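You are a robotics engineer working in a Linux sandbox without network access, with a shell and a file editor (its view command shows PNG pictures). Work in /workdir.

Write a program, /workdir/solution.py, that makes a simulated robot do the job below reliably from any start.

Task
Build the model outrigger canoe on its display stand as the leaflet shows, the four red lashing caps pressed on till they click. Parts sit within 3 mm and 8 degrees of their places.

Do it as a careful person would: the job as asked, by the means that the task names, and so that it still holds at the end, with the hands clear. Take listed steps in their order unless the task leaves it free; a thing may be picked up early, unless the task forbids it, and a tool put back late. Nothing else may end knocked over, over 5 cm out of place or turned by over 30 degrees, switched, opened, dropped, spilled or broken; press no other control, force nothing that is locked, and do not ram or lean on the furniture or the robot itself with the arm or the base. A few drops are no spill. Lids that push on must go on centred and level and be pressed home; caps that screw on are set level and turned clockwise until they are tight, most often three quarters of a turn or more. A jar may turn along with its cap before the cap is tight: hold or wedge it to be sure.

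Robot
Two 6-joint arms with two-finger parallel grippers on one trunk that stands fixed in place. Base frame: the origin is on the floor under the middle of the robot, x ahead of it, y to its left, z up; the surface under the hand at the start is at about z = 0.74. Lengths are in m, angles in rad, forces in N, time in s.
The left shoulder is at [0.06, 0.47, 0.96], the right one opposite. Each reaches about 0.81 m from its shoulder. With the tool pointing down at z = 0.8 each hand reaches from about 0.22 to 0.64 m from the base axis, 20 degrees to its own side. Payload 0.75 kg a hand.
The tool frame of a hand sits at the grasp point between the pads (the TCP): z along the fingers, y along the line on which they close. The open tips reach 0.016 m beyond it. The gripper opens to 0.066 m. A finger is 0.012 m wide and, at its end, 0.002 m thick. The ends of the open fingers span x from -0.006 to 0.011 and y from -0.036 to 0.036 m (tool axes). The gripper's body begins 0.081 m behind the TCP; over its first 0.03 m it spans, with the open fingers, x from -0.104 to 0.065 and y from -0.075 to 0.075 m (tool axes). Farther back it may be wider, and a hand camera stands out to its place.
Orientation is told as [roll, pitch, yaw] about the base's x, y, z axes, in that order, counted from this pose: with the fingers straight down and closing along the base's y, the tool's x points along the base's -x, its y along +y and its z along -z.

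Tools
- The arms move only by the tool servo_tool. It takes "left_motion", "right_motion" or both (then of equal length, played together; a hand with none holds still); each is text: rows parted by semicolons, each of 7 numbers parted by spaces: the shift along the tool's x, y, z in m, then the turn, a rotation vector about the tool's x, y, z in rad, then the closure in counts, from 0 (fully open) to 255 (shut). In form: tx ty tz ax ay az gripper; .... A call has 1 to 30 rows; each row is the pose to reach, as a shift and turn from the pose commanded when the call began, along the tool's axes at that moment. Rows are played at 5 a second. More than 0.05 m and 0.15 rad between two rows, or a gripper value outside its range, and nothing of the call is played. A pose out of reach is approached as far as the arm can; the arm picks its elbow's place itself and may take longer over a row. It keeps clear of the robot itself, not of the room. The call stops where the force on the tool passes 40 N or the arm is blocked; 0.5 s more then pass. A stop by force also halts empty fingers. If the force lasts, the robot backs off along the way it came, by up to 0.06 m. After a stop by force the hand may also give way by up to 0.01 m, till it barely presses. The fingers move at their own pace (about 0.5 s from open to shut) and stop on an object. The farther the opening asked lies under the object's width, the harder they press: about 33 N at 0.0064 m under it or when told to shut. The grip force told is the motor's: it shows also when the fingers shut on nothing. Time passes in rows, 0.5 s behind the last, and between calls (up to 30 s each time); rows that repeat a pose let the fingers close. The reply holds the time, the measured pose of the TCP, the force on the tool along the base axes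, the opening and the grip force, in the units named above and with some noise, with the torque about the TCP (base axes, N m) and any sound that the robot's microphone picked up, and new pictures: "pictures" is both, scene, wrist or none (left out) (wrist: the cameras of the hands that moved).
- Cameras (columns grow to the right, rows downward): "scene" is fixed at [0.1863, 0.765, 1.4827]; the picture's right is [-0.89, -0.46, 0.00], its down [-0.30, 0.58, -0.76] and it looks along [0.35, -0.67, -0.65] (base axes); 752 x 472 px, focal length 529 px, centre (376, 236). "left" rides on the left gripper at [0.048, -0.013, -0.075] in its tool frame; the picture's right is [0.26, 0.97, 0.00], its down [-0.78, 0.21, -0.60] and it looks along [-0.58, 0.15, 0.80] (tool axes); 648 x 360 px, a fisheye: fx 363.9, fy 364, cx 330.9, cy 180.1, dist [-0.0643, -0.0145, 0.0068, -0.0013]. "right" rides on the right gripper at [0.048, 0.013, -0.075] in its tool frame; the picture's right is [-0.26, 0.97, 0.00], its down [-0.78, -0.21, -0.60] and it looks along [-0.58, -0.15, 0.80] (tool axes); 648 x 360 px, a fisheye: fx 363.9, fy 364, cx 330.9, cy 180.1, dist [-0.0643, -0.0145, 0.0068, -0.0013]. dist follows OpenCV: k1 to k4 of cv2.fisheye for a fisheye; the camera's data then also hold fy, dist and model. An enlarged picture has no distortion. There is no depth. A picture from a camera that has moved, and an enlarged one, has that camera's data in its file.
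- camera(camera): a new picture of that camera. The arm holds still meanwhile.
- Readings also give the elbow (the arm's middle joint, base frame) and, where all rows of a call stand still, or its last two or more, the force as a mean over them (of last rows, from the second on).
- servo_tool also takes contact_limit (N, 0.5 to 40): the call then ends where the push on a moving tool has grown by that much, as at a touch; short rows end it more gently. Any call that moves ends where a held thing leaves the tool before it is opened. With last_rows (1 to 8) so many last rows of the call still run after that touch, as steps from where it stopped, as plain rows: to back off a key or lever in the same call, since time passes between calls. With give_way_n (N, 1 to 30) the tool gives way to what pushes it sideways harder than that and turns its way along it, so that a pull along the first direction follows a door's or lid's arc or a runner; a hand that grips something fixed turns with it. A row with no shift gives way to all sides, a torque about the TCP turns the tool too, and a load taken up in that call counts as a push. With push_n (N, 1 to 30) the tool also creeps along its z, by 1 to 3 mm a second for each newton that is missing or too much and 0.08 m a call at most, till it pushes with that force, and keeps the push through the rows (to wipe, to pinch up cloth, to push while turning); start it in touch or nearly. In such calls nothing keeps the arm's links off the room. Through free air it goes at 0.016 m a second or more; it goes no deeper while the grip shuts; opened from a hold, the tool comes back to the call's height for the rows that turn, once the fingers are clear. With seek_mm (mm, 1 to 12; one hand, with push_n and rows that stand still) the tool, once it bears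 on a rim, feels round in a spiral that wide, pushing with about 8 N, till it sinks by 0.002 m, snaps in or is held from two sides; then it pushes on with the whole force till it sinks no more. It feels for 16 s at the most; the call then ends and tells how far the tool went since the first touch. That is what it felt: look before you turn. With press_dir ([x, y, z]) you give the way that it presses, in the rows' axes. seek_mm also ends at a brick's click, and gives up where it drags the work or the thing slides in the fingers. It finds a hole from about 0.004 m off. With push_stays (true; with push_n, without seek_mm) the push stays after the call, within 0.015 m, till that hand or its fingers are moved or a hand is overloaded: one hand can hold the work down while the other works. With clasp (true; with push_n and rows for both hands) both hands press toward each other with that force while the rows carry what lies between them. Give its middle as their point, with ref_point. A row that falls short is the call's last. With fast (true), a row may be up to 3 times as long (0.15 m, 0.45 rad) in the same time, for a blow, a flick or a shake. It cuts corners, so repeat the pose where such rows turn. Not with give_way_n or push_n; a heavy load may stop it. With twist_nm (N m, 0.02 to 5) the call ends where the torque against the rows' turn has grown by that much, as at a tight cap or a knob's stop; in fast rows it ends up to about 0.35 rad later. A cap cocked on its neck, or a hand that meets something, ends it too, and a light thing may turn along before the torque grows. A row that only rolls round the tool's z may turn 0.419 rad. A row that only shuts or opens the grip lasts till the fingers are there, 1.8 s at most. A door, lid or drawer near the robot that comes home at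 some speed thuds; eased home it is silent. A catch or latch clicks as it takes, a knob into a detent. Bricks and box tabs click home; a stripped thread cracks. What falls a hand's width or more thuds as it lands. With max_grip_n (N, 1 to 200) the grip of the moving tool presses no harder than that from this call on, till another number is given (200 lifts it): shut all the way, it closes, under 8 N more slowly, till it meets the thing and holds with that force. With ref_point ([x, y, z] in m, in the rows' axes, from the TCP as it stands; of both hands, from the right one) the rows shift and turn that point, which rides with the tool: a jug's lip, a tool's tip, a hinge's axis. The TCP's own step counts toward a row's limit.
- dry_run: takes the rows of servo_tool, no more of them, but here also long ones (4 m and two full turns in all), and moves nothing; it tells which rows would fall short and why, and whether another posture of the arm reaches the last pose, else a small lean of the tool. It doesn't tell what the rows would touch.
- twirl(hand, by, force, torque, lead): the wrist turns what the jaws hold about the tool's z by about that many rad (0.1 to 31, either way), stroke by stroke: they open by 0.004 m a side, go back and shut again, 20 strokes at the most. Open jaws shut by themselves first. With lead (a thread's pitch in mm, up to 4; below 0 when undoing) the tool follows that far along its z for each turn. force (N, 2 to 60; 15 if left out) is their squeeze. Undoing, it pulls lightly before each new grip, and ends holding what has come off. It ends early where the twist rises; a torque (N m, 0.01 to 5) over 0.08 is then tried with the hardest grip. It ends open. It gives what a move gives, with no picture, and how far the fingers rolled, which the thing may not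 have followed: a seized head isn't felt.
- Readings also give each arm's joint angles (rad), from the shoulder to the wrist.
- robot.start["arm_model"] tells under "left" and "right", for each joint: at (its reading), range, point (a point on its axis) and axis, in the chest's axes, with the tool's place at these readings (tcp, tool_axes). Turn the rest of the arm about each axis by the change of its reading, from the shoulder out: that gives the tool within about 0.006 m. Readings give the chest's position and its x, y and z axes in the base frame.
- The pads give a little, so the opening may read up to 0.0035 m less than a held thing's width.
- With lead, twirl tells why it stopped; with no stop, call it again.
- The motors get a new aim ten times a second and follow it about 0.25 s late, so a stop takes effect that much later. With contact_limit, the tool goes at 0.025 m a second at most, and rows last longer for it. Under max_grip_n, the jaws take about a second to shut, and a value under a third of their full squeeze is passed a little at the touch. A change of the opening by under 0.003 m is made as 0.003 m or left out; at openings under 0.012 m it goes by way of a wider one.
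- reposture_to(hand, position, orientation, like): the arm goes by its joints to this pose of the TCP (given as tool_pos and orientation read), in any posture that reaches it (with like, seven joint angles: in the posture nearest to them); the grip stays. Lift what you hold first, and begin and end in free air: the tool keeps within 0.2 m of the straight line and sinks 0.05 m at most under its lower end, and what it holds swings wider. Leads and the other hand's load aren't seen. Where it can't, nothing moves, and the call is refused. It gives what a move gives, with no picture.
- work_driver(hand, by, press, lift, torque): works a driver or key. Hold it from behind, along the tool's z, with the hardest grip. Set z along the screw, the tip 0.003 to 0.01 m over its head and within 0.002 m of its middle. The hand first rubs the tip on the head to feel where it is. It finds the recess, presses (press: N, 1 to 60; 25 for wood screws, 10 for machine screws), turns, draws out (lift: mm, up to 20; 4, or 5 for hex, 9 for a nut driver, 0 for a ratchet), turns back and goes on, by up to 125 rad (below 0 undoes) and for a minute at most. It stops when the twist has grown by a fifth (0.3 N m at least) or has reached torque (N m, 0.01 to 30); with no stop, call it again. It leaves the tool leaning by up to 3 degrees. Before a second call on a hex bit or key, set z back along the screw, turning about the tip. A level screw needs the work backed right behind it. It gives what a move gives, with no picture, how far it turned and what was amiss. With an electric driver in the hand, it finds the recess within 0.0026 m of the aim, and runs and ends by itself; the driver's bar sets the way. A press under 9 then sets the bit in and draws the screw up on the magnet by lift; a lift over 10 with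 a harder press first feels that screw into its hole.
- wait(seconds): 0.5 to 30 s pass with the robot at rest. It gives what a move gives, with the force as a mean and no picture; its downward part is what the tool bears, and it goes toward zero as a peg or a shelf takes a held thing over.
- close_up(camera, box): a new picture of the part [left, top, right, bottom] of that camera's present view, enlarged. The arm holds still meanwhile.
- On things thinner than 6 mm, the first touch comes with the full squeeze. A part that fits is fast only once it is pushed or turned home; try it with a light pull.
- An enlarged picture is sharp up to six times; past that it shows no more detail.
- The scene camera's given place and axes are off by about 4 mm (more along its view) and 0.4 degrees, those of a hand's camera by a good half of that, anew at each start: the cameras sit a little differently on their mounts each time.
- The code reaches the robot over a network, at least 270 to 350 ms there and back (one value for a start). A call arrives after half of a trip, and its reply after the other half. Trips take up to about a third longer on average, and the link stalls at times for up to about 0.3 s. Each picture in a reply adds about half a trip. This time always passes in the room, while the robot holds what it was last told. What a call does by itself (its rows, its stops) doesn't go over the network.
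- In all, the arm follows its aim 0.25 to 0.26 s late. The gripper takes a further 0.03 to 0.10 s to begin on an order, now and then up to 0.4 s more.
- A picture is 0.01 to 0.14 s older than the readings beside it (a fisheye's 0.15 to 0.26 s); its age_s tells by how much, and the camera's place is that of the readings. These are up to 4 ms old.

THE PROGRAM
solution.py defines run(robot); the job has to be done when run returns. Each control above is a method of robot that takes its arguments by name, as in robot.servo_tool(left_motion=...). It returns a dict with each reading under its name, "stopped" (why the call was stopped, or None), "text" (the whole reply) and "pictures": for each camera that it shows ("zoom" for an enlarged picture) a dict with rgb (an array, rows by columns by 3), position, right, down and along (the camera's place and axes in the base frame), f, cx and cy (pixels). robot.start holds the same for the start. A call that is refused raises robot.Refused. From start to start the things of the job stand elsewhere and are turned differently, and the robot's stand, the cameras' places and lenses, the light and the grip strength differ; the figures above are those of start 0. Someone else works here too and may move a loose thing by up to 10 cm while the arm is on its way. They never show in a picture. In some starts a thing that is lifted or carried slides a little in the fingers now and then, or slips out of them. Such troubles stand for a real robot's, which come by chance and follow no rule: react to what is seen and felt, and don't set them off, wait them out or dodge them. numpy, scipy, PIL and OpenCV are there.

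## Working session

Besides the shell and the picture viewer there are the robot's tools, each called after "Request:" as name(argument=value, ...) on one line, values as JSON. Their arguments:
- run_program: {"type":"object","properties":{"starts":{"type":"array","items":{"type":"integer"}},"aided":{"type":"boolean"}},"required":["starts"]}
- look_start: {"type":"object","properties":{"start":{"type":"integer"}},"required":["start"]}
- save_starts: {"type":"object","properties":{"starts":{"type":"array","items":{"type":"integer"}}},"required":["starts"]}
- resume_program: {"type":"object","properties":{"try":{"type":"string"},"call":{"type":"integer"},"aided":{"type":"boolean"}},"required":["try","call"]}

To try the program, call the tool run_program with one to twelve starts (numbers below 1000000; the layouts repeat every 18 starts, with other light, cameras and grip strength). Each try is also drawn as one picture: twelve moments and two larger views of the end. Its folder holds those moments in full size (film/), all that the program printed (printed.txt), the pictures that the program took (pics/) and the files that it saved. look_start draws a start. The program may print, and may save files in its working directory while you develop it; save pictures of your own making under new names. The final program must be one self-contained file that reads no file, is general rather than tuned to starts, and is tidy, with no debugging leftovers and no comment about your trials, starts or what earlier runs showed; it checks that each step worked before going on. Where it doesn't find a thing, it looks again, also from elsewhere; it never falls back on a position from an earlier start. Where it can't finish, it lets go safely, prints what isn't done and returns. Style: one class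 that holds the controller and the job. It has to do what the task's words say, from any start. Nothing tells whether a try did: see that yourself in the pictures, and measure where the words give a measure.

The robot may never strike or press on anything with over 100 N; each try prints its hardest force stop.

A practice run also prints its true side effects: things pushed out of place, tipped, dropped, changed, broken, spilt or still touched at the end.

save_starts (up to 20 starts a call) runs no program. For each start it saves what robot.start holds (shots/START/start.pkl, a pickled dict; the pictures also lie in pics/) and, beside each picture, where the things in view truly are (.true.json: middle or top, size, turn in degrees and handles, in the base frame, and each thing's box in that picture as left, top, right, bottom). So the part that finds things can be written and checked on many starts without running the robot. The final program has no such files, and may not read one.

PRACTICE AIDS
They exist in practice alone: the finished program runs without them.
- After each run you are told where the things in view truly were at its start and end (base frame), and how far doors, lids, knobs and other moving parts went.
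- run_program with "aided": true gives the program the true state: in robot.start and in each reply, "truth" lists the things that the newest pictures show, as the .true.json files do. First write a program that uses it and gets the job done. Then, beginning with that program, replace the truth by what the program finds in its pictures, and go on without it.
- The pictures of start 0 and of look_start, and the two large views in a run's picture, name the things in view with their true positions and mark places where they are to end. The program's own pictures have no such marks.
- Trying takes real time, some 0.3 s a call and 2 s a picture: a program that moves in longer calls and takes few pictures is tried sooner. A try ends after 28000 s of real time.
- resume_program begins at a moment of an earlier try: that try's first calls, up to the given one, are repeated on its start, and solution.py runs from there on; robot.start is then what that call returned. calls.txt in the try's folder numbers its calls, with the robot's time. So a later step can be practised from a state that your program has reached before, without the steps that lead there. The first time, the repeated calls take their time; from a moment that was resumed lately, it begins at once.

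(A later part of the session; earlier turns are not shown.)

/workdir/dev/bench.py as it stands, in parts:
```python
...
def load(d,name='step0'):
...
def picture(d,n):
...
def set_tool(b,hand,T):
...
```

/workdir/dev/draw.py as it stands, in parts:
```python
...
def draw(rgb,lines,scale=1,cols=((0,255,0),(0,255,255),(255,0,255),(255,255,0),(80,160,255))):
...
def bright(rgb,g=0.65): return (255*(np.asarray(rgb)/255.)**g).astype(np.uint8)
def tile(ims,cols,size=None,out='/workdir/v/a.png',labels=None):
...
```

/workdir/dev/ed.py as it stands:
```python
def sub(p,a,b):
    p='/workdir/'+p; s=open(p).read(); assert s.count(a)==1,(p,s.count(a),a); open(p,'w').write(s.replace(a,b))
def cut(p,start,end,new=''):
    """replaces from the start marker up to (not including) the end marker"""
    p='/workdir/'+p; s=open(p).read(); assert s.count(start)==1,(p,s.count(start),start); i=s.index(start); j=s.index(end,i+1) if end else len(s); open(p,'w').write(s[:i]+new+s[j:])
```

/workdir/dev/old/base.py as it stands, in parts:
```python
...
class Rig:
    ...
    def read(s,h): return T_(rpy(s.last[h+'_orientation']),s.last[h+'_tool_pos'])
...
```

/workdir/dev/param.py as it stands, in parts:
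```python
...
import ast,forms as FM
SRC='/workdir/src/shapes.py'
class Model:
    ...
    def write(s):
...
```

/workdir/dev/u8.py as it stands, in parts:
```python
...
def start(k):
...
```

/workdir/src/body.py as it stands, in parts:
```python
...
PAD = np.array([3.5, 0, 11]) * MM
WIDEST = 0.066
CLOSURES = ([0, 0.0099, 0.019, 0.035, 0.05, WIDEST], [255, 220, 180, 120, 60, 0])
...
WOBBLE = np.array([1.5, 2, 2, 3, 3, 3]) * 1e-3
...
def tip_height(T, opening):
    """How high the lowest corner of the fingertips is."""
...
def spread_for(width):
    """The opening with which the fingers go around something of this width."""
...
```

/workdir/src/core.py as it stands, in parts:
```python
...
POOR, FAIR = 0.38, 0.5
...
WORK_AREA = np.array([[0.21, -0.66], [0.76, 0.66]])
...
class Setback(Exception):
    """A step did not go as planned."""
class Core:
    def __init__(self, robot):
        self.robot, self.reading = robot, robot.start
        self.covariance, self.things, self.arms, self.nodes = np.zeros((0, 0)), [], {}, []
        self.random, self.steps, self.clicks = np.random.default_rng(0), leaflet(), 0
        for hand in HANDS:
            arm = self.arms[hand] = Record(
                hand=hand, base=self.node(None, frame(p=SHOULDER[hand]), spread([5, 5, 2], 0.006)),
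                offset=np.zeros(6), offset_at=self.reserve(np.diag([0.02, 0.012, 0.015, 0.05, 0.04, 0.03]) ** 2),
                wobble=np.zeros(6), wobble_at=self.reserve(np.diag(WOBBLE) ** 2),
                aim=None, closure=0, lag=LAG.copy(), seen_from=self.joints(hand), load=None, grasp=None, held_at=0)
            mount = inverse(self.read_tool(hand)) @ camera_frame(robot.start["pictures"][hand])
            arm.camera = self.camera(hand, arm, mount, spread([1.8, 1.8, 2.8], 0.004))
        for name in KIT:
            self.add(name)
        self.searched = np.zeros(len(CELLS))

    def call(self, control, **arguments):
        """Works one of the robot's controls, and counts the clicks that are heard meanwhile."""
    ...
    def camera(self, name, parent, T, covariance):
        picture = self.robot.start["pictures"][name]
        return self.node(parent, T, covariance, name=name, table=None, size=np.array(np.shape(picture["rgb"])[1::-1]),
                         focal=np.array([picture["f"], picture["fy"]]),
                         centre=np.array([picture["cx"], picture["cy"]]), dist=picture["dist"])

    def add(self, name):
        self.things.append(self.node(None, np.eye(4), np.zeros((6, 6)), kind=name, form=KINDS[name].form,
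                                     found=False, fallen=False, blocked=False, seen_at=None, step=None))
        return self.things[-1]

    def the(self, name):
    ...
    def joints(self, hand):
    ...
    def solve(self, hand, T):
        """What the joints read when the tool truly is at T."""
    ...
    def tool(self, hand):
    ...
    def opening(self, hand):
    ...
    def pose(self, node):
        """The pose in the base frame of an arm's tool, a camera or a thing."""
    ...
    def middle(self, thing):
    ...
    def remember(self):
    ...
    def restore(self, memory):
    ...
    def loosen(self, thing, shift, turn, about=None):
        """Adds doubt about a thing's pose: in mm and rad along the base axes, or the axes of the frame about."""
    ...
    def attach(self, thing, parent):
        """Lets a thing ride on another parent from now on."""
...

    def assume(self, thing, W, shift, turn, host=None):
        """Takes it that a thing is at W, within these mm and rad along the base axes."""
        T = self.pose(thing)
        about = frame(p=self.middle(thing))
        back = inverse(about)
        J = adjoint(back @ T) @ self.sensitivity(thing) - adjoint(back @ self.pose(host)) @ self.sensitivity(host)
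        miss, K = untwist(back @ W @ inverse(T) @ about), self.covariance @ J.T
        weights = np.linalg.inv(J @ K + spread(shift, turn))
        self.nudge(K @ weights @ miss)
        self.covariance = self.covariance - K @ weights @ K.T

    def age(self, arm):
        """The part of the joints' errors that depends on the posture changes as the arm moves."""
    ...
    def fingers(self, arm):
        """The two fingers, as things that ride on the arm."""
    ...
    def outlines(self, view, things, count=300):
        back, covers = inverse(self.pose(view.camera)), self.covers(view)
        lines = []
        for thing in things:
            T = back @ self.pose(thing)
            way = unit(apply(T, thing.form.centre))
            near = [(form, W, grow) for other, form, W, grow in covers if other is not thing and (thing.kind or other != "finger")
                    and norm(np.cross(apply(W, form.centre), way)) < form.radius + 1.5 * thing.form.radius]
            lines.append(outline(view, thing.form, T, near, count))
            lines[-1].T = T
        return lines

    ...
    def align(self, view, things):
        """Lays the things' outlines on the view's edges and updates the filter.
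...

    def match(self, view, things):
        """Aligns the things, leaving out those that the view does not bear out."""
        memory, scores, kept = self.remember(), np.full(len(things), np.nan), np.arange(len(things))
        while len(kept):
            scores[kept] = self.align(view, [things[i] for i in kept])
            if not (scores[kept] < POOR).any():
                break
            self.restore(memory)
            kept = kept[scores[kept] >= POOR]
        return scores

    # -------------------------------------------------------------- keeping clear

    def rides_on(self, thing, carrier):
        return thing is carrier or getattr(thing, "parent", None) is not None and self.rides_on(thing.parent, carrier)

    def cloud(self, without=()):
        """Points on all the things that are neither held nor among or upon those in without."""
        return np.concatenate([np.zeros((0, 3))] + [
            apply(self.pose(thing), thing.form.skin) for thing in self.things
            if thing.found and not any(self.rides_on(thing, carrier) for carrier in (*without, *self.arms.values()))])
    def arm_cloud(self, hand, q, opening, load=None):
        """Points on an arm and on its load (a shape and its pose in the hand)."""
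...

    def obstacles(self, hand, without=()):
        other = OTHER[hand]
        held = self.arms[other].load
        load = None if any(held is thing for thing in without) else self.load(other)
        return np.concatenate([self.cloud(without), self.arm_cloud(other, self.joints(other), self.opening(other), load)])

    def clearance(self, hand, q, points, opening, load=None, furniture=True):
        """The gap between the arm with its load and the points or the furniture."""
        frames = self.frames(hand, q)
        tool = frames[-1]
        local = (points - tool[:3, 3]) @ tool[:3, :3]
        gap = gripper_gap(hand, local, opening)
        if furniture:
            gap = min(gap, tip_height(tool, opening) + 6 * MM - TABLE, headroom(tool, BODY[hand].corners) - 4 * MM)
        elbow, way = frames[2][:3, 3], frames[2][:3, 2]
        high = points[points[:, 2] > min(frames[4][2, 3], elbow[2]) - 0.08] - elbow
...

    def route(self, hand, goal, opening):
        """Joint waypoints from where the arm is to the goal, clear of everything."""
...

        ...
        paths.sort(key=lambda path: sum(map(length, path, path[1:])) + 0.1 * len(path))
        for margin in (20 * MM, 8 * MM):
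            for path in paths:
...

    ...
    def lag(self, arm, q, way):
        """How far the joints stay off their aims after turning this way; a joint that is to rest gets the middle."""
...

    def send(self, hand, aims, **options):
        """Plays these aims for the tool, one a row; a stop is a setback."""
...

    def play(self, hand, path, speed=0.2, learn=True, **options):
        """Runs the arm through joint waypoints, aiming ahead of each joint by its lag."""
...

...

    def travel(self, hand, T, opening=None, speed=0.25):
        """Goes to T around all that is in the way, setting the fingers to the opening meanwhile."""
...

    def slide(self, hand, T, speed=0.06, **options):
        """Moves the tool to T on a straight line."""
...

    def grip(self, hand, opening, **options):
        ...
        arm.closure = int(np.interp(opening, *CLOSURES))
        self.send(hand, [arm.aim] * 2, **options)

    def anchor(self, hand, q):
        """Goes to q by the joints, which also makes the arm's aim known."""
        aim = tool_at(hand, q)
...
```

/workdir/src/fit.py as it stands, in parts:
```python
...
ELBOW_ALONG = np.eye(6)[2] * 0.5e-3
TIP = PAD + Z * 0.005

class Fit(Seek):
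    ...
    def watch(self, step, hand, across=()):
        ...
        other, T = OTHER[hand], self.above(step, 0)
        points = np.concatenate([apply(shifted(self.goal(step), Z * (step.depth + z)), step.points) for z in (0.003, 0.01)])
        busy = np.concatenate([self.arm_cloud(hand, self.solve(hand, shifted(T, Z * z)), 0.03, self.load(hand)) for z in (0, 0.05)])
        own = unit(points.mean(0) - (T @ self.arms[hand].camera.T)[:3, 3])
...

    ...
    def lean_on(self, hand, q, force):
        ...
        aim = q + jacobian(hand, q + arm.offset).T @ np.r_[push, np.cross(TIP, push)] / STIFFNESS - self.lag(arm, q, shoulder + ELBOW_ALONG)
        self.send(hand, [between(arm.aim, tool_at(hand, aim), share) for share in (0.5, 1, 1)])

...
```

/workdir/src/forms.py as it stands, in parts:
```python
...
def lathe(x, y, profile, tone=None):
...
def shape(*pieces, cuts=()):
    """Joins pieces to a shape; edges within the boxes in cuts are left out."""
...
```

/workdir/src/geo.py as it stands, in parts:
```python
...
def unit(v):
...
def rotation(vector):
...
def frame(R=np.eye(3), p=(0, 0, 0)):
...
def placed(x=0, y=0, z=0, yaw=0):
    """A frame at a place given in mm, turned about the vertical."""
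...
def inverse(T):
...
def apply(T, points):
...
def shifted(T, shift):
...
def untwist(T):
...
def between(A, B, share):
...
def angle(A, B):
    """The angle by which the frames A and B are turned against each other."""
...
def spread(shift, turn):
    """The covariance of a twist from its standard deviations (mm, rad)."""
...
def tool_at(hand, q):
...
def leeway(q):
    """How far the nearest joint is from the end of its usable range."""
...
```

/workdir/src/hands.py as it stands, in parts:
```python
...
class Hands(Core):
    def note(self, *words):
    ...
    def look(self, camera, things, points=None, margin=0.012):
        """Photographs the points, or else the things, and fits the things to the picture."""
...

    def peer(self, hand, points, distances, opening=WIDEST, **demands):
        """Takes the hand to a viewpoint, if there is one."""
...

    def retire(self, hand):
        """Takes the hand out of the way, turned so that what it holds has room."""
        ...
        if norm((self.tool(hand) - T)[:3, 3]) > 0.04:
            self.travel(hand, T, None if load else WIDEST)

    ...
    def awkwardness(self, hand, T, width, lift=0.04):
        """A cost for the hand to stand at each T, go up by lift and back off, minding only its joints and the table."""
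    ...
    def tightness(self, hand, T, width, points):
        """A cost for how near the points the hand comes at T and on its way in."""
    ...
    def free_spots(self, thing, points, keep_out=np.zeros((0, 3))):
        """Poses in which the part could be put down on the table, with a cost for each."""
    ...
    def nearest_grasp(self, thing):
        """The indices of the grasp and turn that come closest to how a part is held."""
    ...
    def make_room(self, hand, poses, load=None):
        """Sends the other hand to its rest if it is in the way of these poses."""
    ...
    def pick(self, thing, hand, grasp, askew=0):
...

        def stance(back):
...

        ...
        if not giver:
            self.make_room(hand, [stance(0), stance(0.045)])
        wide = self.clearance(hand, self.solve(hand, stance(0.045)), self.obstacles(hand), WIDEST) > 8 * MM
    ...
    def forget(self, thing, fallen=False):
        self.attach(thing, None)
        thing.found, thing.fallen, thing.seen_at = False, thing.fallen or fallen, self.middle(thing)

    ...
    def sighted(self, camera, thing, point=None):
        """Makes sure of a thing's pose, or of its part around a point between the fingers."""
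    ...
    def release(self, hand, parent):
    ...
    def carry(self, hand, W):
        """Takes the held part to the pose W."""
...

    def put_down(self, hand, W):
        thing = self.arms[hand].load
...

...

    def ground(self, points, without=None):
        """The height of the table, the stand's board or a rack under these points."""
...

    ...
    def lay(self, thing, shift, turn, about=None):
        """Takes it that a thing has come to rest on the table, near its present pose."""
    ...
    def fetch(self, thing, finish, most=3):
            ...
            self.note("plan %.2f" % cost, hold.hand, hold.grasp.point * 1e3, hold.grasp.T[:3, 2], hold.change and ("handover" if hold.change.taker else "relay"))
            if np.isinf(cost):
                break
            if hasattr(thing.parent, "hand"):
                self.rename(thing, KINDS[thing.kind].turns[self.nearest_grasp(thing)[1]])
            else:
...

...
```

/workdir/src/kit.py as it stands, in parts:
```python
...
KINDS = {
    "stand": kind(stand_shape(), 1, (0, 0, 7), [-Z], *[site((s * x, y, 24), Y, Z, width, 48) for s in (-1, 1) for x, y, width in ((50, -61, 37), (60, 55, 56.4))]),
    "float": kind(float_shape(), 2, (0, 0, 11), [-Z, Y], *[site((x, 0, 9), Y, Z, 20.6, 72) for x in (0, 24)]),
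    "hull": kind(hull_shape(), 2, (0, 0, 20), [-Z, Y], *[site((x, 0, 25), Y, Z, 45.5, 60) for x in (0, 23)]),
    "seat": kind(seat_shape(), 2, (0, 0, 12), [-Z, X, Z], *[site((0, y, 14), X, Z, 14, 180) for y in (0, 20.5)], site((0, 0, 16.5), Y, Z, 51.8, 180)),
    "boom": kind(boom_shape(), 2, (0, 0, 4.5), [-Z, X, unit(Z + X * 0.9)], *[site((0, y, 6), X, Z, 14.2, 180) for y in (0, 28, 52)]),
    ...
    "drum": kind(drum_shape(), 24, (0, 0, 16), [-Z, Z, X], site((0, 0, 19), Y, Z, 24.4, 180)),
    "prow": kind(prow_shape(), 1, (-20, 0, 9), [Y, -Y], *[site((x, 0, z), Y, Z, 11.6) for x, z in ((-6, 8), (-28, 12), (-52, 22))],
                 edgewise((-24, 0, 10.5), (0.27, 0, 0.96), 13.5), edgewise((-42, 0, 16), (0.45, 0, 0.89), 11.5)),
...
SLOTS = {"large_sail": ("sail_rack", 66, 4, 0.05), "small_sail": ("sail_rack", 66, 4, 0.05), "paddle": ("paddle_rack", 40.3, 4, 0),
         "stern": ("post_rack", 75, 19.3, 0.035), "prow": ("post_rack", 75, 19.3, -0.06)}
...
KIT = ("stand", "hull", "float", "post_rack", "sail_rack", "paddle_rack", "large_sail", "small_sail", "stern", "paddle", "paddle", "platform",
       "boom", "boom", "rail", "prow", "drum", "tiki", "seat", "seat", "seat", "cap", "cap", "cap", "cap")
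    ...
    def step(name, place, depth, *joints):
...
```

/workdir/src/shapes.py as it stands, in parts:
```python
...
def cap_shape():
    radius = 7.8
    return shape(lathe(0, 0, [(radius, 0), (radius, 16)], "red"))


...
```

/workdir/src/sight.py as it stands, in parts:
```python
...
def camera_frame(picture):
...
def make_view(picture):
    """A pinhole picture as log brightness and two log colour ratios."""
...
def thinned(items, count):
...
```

View /workdir/v/a.png

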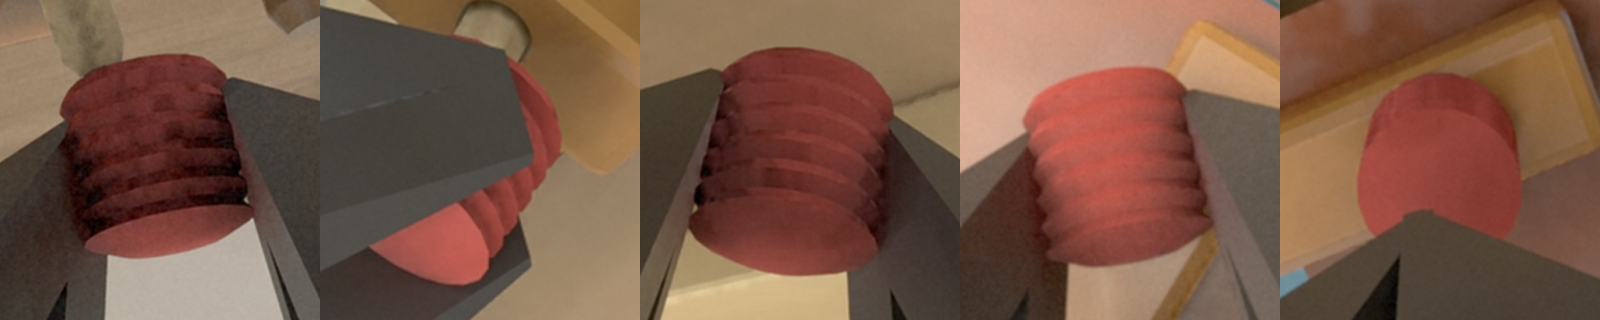

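```bash
cd /workdir/dev; sed -n 34,50p ../src/fit.py; grep -n "reposture" -r ../dev/*.py | head -5; grep -h -o "stopped in row.\{0,260\}" ../runs/037_start23/log.txt | head -1; cat t20.py | cut -c1-220; cat mock.py | cut -c1-200 | head -40
```

```text
        return unit(points.mean(0) - self.pose(self.arms[other].camera)[:3, 3])

    def inspect(self, step, hand):
        """Fits a part and those that hold it to both hands' pictures; gives the scores, a row for each picture."""
        things = [step.thing, *{id(host): host.thing for host in step.hosts}.values()]
        points = np.concatenate([apply(self.pose(step.thing), step.points), apply(shifted(self.goal(step), Z * step.depth), step.points)])
        scores = np.array([self.look(self.arms[side].camera, things, points, 0.035) for side in (hand, OTHER[hand])])
        self.note("  insp", *scores.round(2), "rel", self.rel(step))
        return scores

    def make_sure(self, step, hand):
        """Inspects a part, and looks for it around its last pose if the pictures don't bear that out."""
        scores = self.inspect(step, hand)
        if (scores[:, 0] < FAIR).any() and self.regain(step.thing, [arm.camera for arm in self.arms.values()]):
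            scores = self.inspect(step, hand)
        return scores

../dev/mock.py:11:    def reposture_to(s,hand,position,orientation): return s.set(hand,frame(Rotation.from_euler('xyz',orientation).as_matrix()@DOWN,position))
stopped in row 4 (left hand)': 'the force on the tool passed its limit at 40 N (the readings are from after the stop); the commanded pose is now the measured one', 'stopped': 'stopped in row 4 (left hand): the force on the tool passed its limit at 40 N (the readings are fro
"""offline: the whole job with perfect sight and no physics"""
import os; os.chdir('/tmp')
from mock import *
from top import *
from job import *
import traceback
STOP=os.environ.get('STOP')
class Dry(Job):
    verbose=False
    def note(b,*a):
        if not isinstance(a[0],str): return
        if b.verbose: print(*a)
        elif a[0] in('SETBACK','park','ROUTE') or str(a[0]).startswith('plan') and a[-1]: b.out.append(' '.join(map(str,a if not str(a[0]).startswith('plan') else (b.now,a[0][5:],a[-1]))))
        if a[0]=='-----': b.now=a[2]
    def snap(b,n): b.last=[(t.kind,b.pose(t)) for t in b.things if t.found] if n in('step2','step0') else b.last
    def look(b,camera,things,*a,**k): return np.full(len(things),0.8)
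    def face(b,*a): return True
    def present(b,step,hand):
        if step.kind==STOP: raise KeyboardInterrupt
        super().present(step,hand)
    def search(b,*a,**k): pass
    def lean_on(b,h,q,f): b.clicks+=f==12
    def grip(b,hand,o,**k):
        super().grip(hand,o,**k)
    def pick(b,th,hand,g,a=0): b.robot.width[hand]=g.width; a and b.out.append("askew %s %.1f"%(th.kind,a)); super().pick(th,hand,g,a)
    def open_and_leave(b,hand): b.robot.width[hand]=0; super().open_and_leave(hand)
    def lag(b,arm,q,way): return 0*q
    def survey(b):
        L=found(b.k); b.searched=np.zeros(len(CELLS))
        for t in b.things:
            n=t.kind; i=next((i for i,(m,W) in enumerate(L) if m==n),None)
            if i is not None: b.put(t,None,L.pop(i)[1])
        b.table=(b.cloud()[:,0].min(),0.68,-0.55,0.55); b.front=max(b.table[0]+0.06,0.385)
        for t in b.things:
            if not t.found and t.kind in('cap','seat'):
                s,c=b.free_spots(t,b.cloud()); ok=(s[:,1,3]<-0.22)&(s[:,2,2]>0.99); b.put(t,None,s[ok][0])
        for h in HANDS: b.anchor(h,b.solve(h,frame(DOWN,REST*[1,SIDE[h],1])))
class M(Mock):
    def servo_tool(s,**kw):
        r=super().servo_tool(**kw)
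        for h in HANDS: r[h+'_grip_width']=s.r[h+'_grip_width']=max(s.r[h+'_grip_width'],s.width[h])
        return r
ims=[]
for k in map(int,sys.argv[1].split(',')):
    m=M(k); m.width=dict.fromkeys(HANDS,0); b=Dry(m); b.k=k%18; b.random=np.random.default_rng(k//18); b.out=[]; b.verbose=len(sys.argv)>2; t0=time.time()
    try: b.build()
    except (Setback,KeyboardInterrupt) as e: pass
    except Exception: traceback.print_exc()
    W=b.pose(b.the('stand')); print(k,'%.0fs'%(time.time()-t0),'sim %.0f'%m.r['t'],(W[:2,3]*1e3).round(),round(np.degrees(heading(W))),'undone',sum(not s.done for s in b.steps),'|'.join(dict.fromkeys(b.out)).replace('han
from aid import *
from PIL import Image
class Mock:
    """kinematics only"""
    class Refused(Exception): pass
    def __init__(s,k):
        s.start=pickle.load(open(f'/workdir/shots/{k%18}/start.pkl','rb')); s.r={k:v for k,v in s.start.items() if k!='pictures'}; s.r['stopped']=None
        s.aim={h:frame(DOWN,s.start[h+'_tool_pos']) for h in HANDS}
    def set(s,h,T):
        s.aim[h]=T; s.r[h+'_tool_pos']=T[:3,3].tolist(); s.r[h+'_orientation']=Rotation.from_matrix(T[:3,:3]@DOWN).as_euler('xyz').tolist(); return dict(s.r)
    def reposture_to(s,hand,position,orientation): return s.set(hand,frame(Rotation.from_euler('xyz',orientation).as_matrix()@DOWN,position))
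    def servo_tool(s,**kw):
        for h in HANDS:
            if h+'_motion' in kw:
                rows=np.array([[float(x) for x in r.split()] for r in kw[h+'_motion'].split(';')]); assert len(rows)<=30; P=[np.eye(4)]+[twist(r[:6]) for r in rows]
                for a,b in zip(P,P[1:]): assert norm((a-b)[:3,3])<=0.05 and angle(a,b)<=0.15
                s.r[h+'_grip_width']=float(np.interp(rows[-1,6],CLOSURES[1][::-1],CLOSURES[0][::-1])); s.r['t']+=0.2*len(rows)+0.8; s.set(h,s.aim[h]@P[-1])
        return dict(s.r)
    def close_up(s,camera,box):
        assert 0<=box[0]<box[2]<=648 and 0<=box[1]<box[3]<=360,box
        return dict(pictures=dict(zoom=dict(rgb=np.zeros((648,648,3),np.uint8),f=500,cx=324,cy=324)))
```

```bash
cd /workdir/dev; sed -n 1,28p ../src/body.py | cut -c1-200; python - <<'E'
from ed import *
sub('src/shapes.py','''    radius = 7.8
    return shape(lathe(0, 0, [(radius, 0), (radius, 16)], "red"))''','''    return shape(lathe(0, 0, [(6.8, 0), (7.7, 1.5), (7.7, 16)], "red"))''')
sub('src/core.py','''            near = [(form, W, grow) for other, form, W, grow in covers if other is not thing and (thing.kind or other != "finger")
''','''            near = [(form, W, grow) for _, form, W, grow in covers if not (form is thing.form and np.allclose(W, T))
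''')
E
cat > t24.py <<'E'
from bench import *
def moves(d):
    f=open(d+'/moves.pkl','rb'); ms=[]
    try:
        while 1: ms.append(pickle.load(f))
    except EOFError: return ms
ims=[]
for k,snap,n,w,host in ((29,'step9',613,0.0135,'float'),(29,'step9',641,0.0135,'float'),(22,'step7',559,0.0137,'hull'),(22,'step7',535,0.0137,'hull')):
    d='/workdir/runs/037_start%d'%k; b=load(d,snap)
    for h in HANDS: set_tool(b,h,tool_at(h,[m for m in moves(d) if m['hand']==h and m['n']<n][-1]['q']))
    b.reading['right_grip_width']=w
    for a in b.arms.values(): b.age(a)
    things=[b.the(host),*b.fingers(b.arms['right'])]
    for i,h in ((n-1,'right'),(n,'left')):
        v=make_view(picture(d,i)); v.camera=b.arms[h].camera; sc=b.align(v,things); print(sc)
    ims.append(draw(bright(v.rgb),b.outlines(v,things,700)))
tile(ims,4,400,'/workdir/v/a.png',['']*4)
E
python t24.py
```

```text
from sight import *

# ------------------------------------------------------------------ the gripper

FINGERS = {side: finger_shape(side) for side in (-1, 1)}
PAD = np.array([3.5, 0, 11]) * MM
WIDEST = 0.066
CLOSURES = ([0, 0.0099, 0.019, 0.035, 0.05, WIDEST], [255, 220, 180, 120, 60, 0])
STIFFNESS = np.array([43, 265, 227, 10.4, 37, 10.4])
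WOBBLE = np.array([1.5, 2, 2, 3, 3, 3]) * 1e-3
# Friction leaves each joint this far from its aim (rad), after turning backward and forward.
LAG = np.array([[3.8, 52, 11.5, 2.6, 4.7, 4.5], [-3.1, 2.5, -1, -3.6, -5.2, -3.2]]) * 1e-3
# A joint that moves at all ends up about this far from where it should.
JITTER = np.array([1.3, 2.5, 2.5, 2.2, 2.8, 2.5]) * 1e-3


def gripper_body(hand):
    """The rail, wrist, motor and camera."""
    y = -13 * SIDE[hand]
    return [box(-23, 23, -79, 79, -109, -74), box(-37, 32, -34, 34, -225, -100), box(-110, -37, -26, 26, -149, -97), box(23, 69, y - 15, y + 15, -99, -72)]


JAWS = [*[loft([oblong(-2, 9, 0, s * 2, 16), oblong(-32, 32, s * 5, s * 28, -62)]) for s in (-1, 1)],
        *[box(-32, 32, s * 5, s * 28, -80, -62) for s in (-1, 1)]]
BODY = {hand: shape(*gripper_body(hand)) for hand in HANDS}
GRIPPER = {hand: shape(*JAWS, *gripper_body(hand)) for hand in HANDS}
GRIPPER_SIDES = np.array([-1, 1, -1, 1, 0, 0, 0, 0])
GRIPPER_SLACK = np.array([0, 0, 2, 2, 4, 4, 4, 3]) * MM
[0.691 0.604 0.677]
[0.775 0.595 0.654]
[0.733 0.608 0.672]
[0.747 0.569 0.712]
[0.705 0.621 0.749]
[0.399 0.427   nan]
[0.684 0.602 0.662]
[0.353 0.342   nan]
```

View /workdir/v/a.png

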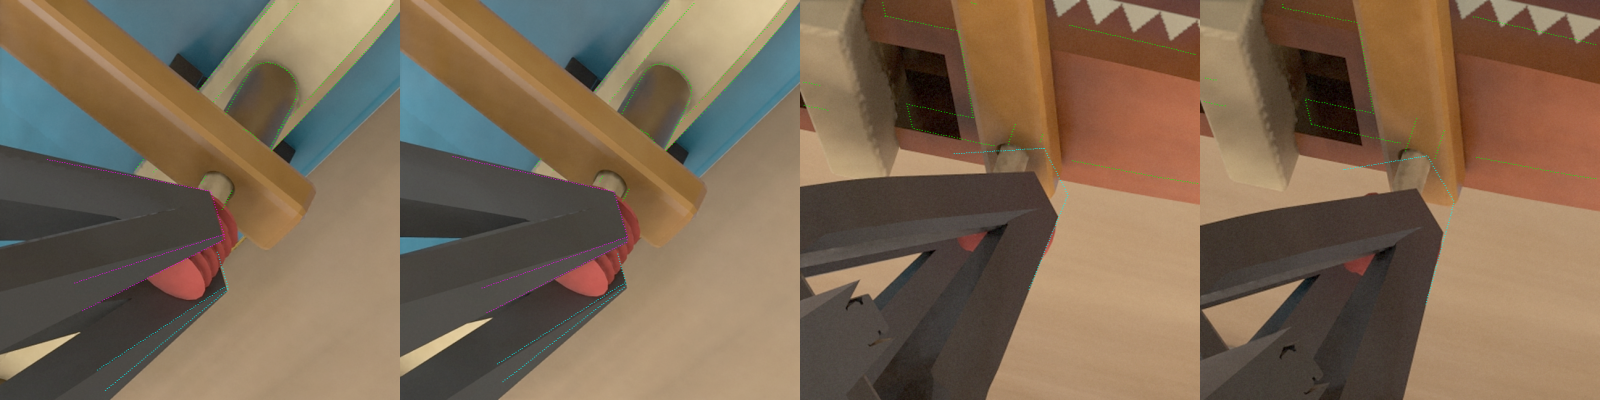

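```bash
cd /workdir/dev; python - <<'E'
from ed import *
c='src/core.py'
sub(c,'''CELLS = ''','''# The series of the tangent, which makes the fisheye's formula fit a pinhole camera.
PINHOLE = (1 / 3, 2 / 15, 17 / 315, 62 / 2835)
CELLS = ''')
sub(c,'''        for name in KIT:
            self.add(name)
        self.searched = np.zeros(len(CELLS))
''','''        self.scene = self.camera("scene", None, camera_frame(robot.start["pictures"]["scene"]), spread([4, 4, 6], 0.007))
        for name in KIT:
            self.add(name)
        self.searched, self.area = np.zeros(len(CELLS)), WORK_AREA.copy()
''')
sub(c,'''                         focal=np.array([picture["f"], picture["fy"]]),
                         centre=np.array([picture["cx"], picture["cy"]]), dist=picture["dist"])''',
'''                         focal=np.array([picture["f"], picture.get("fy") or picture["f"]]), centre=np.array([picture["cx"], picture["cy"]]),
                         dist=picture["dist"] if picture.get("model") == "fisheye" else PINHOLE)''')
sub(c,'''found=False, fallen=False, blocked=False, seen_at=None, step=None))''','''found=False, fallen=False, blocked=False, lingers=False, glimpse=None, seen_at=None, step=None))''')
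cut(c,'''    def assume(''','''        back = inverse(about)''','''    def assume(self, thing, W, shift, turn, host=None, about=None):
        """Takes it that a thing is at W, within these mm and rad along the base axes, or the axes of the frame about."""
        T, about = self.pose(thing), frame(p=self.middle(thing)) if about is None else about
''')
cut(c,'''    def match(''','''    # -------------------------------------------------------------- keeping clear''','''    def match(self, view, things):
        """Aligns the things, leaving out those that the view does not bear out; if that is all, the arm may be farther off than thought."""
        memory, scores, kept, arm = self.remember(), np.full(len(things), np.nan), np.arange(len(things)), view.camera.parent
        while len(kept):
            scores[kept] = self.align(view, [things[i] for i in kept])
            if not (scores[kept] < POOR).any():
                break
            self.restore(memory)
            kept = kept[scores[kept] >= POOR]
        if arm and (scores < FAIR).any() and not (scores > FAIR).any():
            first = self.remember()
            self.restore(memory)
            self.covariance[arm.wobble_at, arm.wobble_at] += np.diag(3 * WOBBLE) ** 2
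            again = self.align(view, things)
            if (again > 0.62).any() and not (again < POOR).any():
                return again
            self.restore(first)
        return scores

''')
cut(c,'''    def obstacles(''','''    def clearance(''','''    def slots(self, name):
        """The poses that a part may have in its rack."""
        rack, apart, height, lean = SLOTS[name]
        return [self.pose(self.the(rack)) @ placed(x, 0, height) @ turn @ frame(rotation(Y * lean))
                for x in (-apart, apart) for turn in KINDS[rack].turns[:2 // len(KINDS[name].turns)] if self.the(rack).found]

    def unknown(self):
        """Where missing things may stand: where they last were, in their racks, or anywhere as long as the rack is missing too."""
        clouds = []
        for thing in self.things:
            if not thing.found and thing.lingers:
                clouds.append(apply(self.pose(thing), thing.form.skin))
            if not thing.found and not thing.fallen and not thing.step and thing.kind in SLOTS:
                clouds += [apply(W, thing.form.skin) for W in self.slots(thing.kind)] or [CELLS + Z * thing.form.corners[:, 2].max()]
        return clouds

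    def obstacles(self, hand):
        other = OTHER[hand]
        return np.concatenate([self.cloud(), *self.unknown(), self.arm_cloud(other, self.joints(other), self.opening(other), self.load(other))])

''')
sub(c,'for margin in (20 * MM, 8 * MM):','for margin in (20 * MM, 8 * MM, 3 * MM):')
cut(c,'''    def send(''','''    def play(''','''    def aim(self, hand):
        """The pose that the arm has last been told; at the start and after a stop it is told anew to stay where it is."""
        arm, q = self.arms[hand], self.joints(hand)
        if arm.aim is None:
            aim = tool_at(hand, q - self.lag(arm, q, 0 * q))
            self.reading = self.call("reposture_to", hand=hand, position=aim[:3, 3].tolist(), like=self.reading[hand + "_joint angles"],
                                     orientation=Rotation.from_matrix(aim[:3, :3] @ DOWN).as_euler("xyz").tolist())
            arm.aim = aim
        return arm.aim

    def send(self, hand, aims, **options):
        """Plays these aims for the tool, one a row; a stop is a setback."""
        arm, rows = self.arms[hand], []
        for aim in aims:
            last = rows[-1] if rows else self.aim(hand)
            count = int(max(norm(aim[:3, 3] - last[:3, 3]) / 0.048, angle(aim, last) / 0.145)) + 1
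            rows += [between(last, aim, i / count) for i in range(1, count + 1)]
        for first in range(0, len(rows), 30):
            back, part = inverse(arm.aim), rows[first:first + 30]
            text = "; ".join(" ".join("%.6f" % x for x in untwist(back @ row)) + " %d" % arm.closure for row in part)
            self.reading = self.call("servo_tool", **{hand + "_motion": text}, **options)
            arm.aim = part[-1]
            if self.reading["stopped"] or any("out of reach" in key for key in self.reading):
                arm.aim = self.arms[OTHER[hand]].aim = None
                raise Setback("the %s hand was stopped: %s" % (hand, self.reading["stopped"] or "out of reach"))

''')
cut(c,'''    def travel(''','''    def slide(''','')
s=open('/workdir/'+c).read(); i=s.index('\n    def anchor(');  s=s[:i].replace('self.send(hand, [arm.aim] * 2, **options)','self.send(hand, [self.aim(hand)] * 2, **options)'); open('/workdir/'+c,'w').write(s)

h='src/hands.py'
sub(h,'''    def peer(''','''    def travel(self, hand, T, opening=None, insist=True):
        """Goes to T around all that is in the way, setting the fingers to the opening meanwhile; the other hand may have to yield."""
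        goal = self.solve(hand, T)
        if leeway(goal) < -0.04:
            raise Setback("out of the %s hand's reach" % hand)
        try:
            path = self.route(hand, goal, max(opening or 0, self.opening(hand)))
        except Setback:
            if not insist:
                raise
            self.retire(OTHER[hand], False)
            return self.travel(hand, T, opening, False)
        if opening is not None:
            self.arms[hand].closure = int(np.interp(opening, *CLOSURES))
        self.play(hand, path, 0.25)

    def peer(''')
sub(h,'def retire(self, hand):','def retire(self, hand, insist=True):')
sub(h,'self.travel(hand, T, None if load else WIDEST)','self.travel(hand, T, None if load else WIDEST, insist)')
sub(h,'''            self.make_room(hand, [stance(0), stance(0.045)])''','''            self.make_room(hand, [stance(0), stance(0.045), shifted(stance(0), Z * 0.05)], (thing.form, inverse(grasp.T)))''')
sub(h,'''        self.attach(thing, None)
        thing.found, thing.fallen, thing.seen_at = False, thing.fallen or fallen, self.middle(thing)''',
'''        thing.lingers = not hasattr(thing.parent, "hand")
        self.attach(thing, None)
        thing.found, thing.fallen, thing.seen_at = False, thing.fallen or fallen, self.middle(thing)''')
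cut(h,'''    def put_down(''','''    def ground(''','''    def grounded(self, hand, T):
        """The tool's pose T, moved up or down till the held part or the fingertips just reach the table."""
        arm = self.arms[hand]
        lowest = (T @ arm.load.T)[..., 2, :] @ np.c_[arm.load.form.corners, np.ones(len(arm.load.form.corners))].T
        return shifted(T, (TABLE - np.minimum(lowest.min(-1), tip_height(T, spread_for(arm.grasp.width)) - 1.5 * MM))[..., None] * Z)

    def put_down(self, hand, W):
        thing = self.arms[hand].load
        self.carry(hand, shifted(W, Z * 0.025))
        self.loosen_grip(hand)
        self.sighted(self.arms[hand].camera, thing)
        T = self.grounded(hand, np.array([W @ inverse(thing.T), self.tool(hand)]))
        fits = np.isfinite(self.awkwardness(hand, T, self.arms[hand].grasp.width)) & [angle(*T) < 0.25, True]
        if not fits.any():
            raise Setback("the %s has turned in the fingers" % thing.kind)
        for height in (0.006, -0.001):
            self.slide(hand, shifted(T[fits.argmax()], Z * height), 0.04, learn=height > 0)
        self.release(hand, None)
        self.lay(thing, 2, 0.05)
        thing.fallen = True
        self.sighted(self.arms[hand].camera, thing)

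    def loosen_grip(self, hand):
        """Allows for the held part's having crept in the fingers, which keep it midway between them."""
        arm, pads = self.arms[hand], self.tool(hand) @ frame(p=PAD)
        thing, spec, (i, j) = arm.load, KINDS[arm.load.kind], self.nearest_grasp(arm.load)
        self.loosen(thing, [1, 0.3, 1], [0.01, 0.035, 0.01], pads)
        aside = apply(thing.T @ spec.turns[j], spec.grasps[i].point)[1]
        self.assume(thing, shifted(self.pose(thing), -aside * pads[:3, 1]), [999, 0.4, 999], 99, arm, pads)

    def set_aside(self, hand, keep_out=np.zeros((0, 3))):
        """Puts the held part down on a free spot of the table; if the hand can't lean as far as that takes, the part is left to tip over."""
        thing, points, width = self.arms[hand].load, self.cloud(), self.arms[hand].grasp.width
        spots, costs = self.free_spots(thing, points, keep_out)
        costs, level = costs + 3 * norm(spots[:, :2, 3] - [0.4, 0.25 * SIDE[hand]], axis=1), spots @ inverse(thing.T)
        upright = unit(np.cross(level[:, :3, 2], -Z)) * np.arccos(np.clip(-level[:, 2, 2:3], -1, 1))
        for share in (0, 0.15, 0.3, 0.6, 1):
            tools = level.copy()
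            tools[:, :3, :3] = Rotation.from_rotvec(share * upright).as_matrix() @ level[:, :3, :3]
            tools = self.grounded(hand, tools)
            totals = costs + self.awkwardness(hand, tools, width) + 150 * np.maximum(0, (tools - level)[:, 2, 3] - 5 * MM)
            for i in np.argsort(totals)[:60]:
                if np.isfinite(totals[i] + self.tightness(hand, tools[i], width, points)):
                    return self.put_down(hand, tools[i] @ thing.T)
        raise Setback("no place to put the %s down" % thing.kind)

''')
sub(h,'''            if np.isinf(cost):
                break
            if hasattr(thing.parent, "hand"):
''','''            if np.isinf(cost) and hasattr(thing.parent, "hand") and most:
                self.set_aside(thing.parent.hand)
                continue
            if np.isinf(cost):
                break
            if hasattr(thing.parent, "hand"):
''')
sub('src/kit.py','(-20, 0, 9), [Y, -Y],','(-20, 0, 9), [Y, -Y, -Z],')

f='src/fit.py'
cut(f,'''        points = np.concatenate([apply(shifted(self.goal(step), Z * (step.depth + z))''','''        busy = np.concatenate([self.arm_cloud(hand, self.solve(hand, shifted(T, Z * z)), 0.03, self.load(hand))''',
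'''        skin = step.thing.form.skin[cKDTree(step.points).query(step.thing.form.skin)[0] < 0.014]
        points = np.concatenate([*[apply(shifted(self.goal(step), Z * (step.depth + z)), step.points) for z in (0, 0.003, 0.006, 0.01)],
                                 apply(self.pose(step.thing), thinned(skin, 8 * len(step.points)))])
''')
cut(f,'''        things = [step.thing, *{id(host)''','''        self.note("  insp"''','''        things = [step.thing, *{id(host): host.thing for host in step.hosts}.values()]
        fingers = self.fingers(self.arms[hand]) if self.arms[hand].load else []
        points = np.concatenate([apply(self.pose(step.thing), step.points), apply(shifted(self.goal(step), Z * step.depth), step.points)])
        scores = np.array([self.look(self.arms[side].camera, things + fingers, points, 0.035)[:len(things)] for side in (hand, OTHER[hand])])
''')
sub(f,'''        self.send(hand, [between(arm.aim, tool_at(hand, aim), share) for share in (0.5, 1, 1)])''',
'''        self.send(hand, [between(self.aim(hand), tool_at(hand, aim), share) for share in ((0.5, 1, 1) if force < FIRM else (1, 1, 1))])''')
sub(f,'''TIP = PAD''','''# A push of this many newtons or more is given as a short shove, since the robot stops it if it lasts.
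FIRM = 28
TIP = PAD''')
E
python - <<'E'
import pickle; s=pickle.load(open('/workdir/shots/0/start.pkl','rb')); print([k for k in s if k.startswith('left')], s['pictures']['left'].get('model'), s['pictures']['scene'].keys())
E
sed -i 's/sc=b.align(v,things)/sc=b.match(v,things)/' t24.py; python t24.py; cat ed.py
```

```text
['left_tool_pos', 'left_orientation', 'left_contact_force', 'left_ft_torque', 'left_grip_width', 'left_finger_force', 'left_joint angles', 'left_elbow'] fisheye dict_keys(['position', 'right', 'down', 'along', 'f', 'cx', 'cy', 'age_s', 'rgb'])
[0.691 0.604 0.677]
[0.775 0.595 0.654]
[0.733 0.608 0.672]
[0.747 0.569 0.712]
[0.705 0.621 0.749]
[0.803 0.745   nan]
[0.684 0.602 0.662]
[0.796 0.765   nan]
def sub(p,a,b):
    p='/workdir/'+p; s=open(p).read(); assert s.count(a)==1,(p,s.count(a),a); open(p,'w').write(s.replace(a,b))
def cut(p,start,end,new=''):
    """replaces from the start marker up to (not including) the end marker"""
    p='/workdir/'+p; s=open(p).read(); assert s.count(start)==1,(p,s.count(start),start); i=s.index(start); j=s.index(end,i+1) if end else len(s); open(p,'w').write(s[:i]+new+s[j:])
```

```bash
cd /workdir; ls; wc -l src/*.py
```

```text
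dev
pics
runs
shots
solution.py
src
start0
v
    72 src/body.py
   473 src/core.py
   309 src/fit.py
   127 src/forms.py
   156 src/geo.py
   493 src/hands.py
   233 src/job.py
   112 src/kit.py
   171 src/seek.py
   141 src/shapes.py
   267 src/sight.py
  2554 total
```

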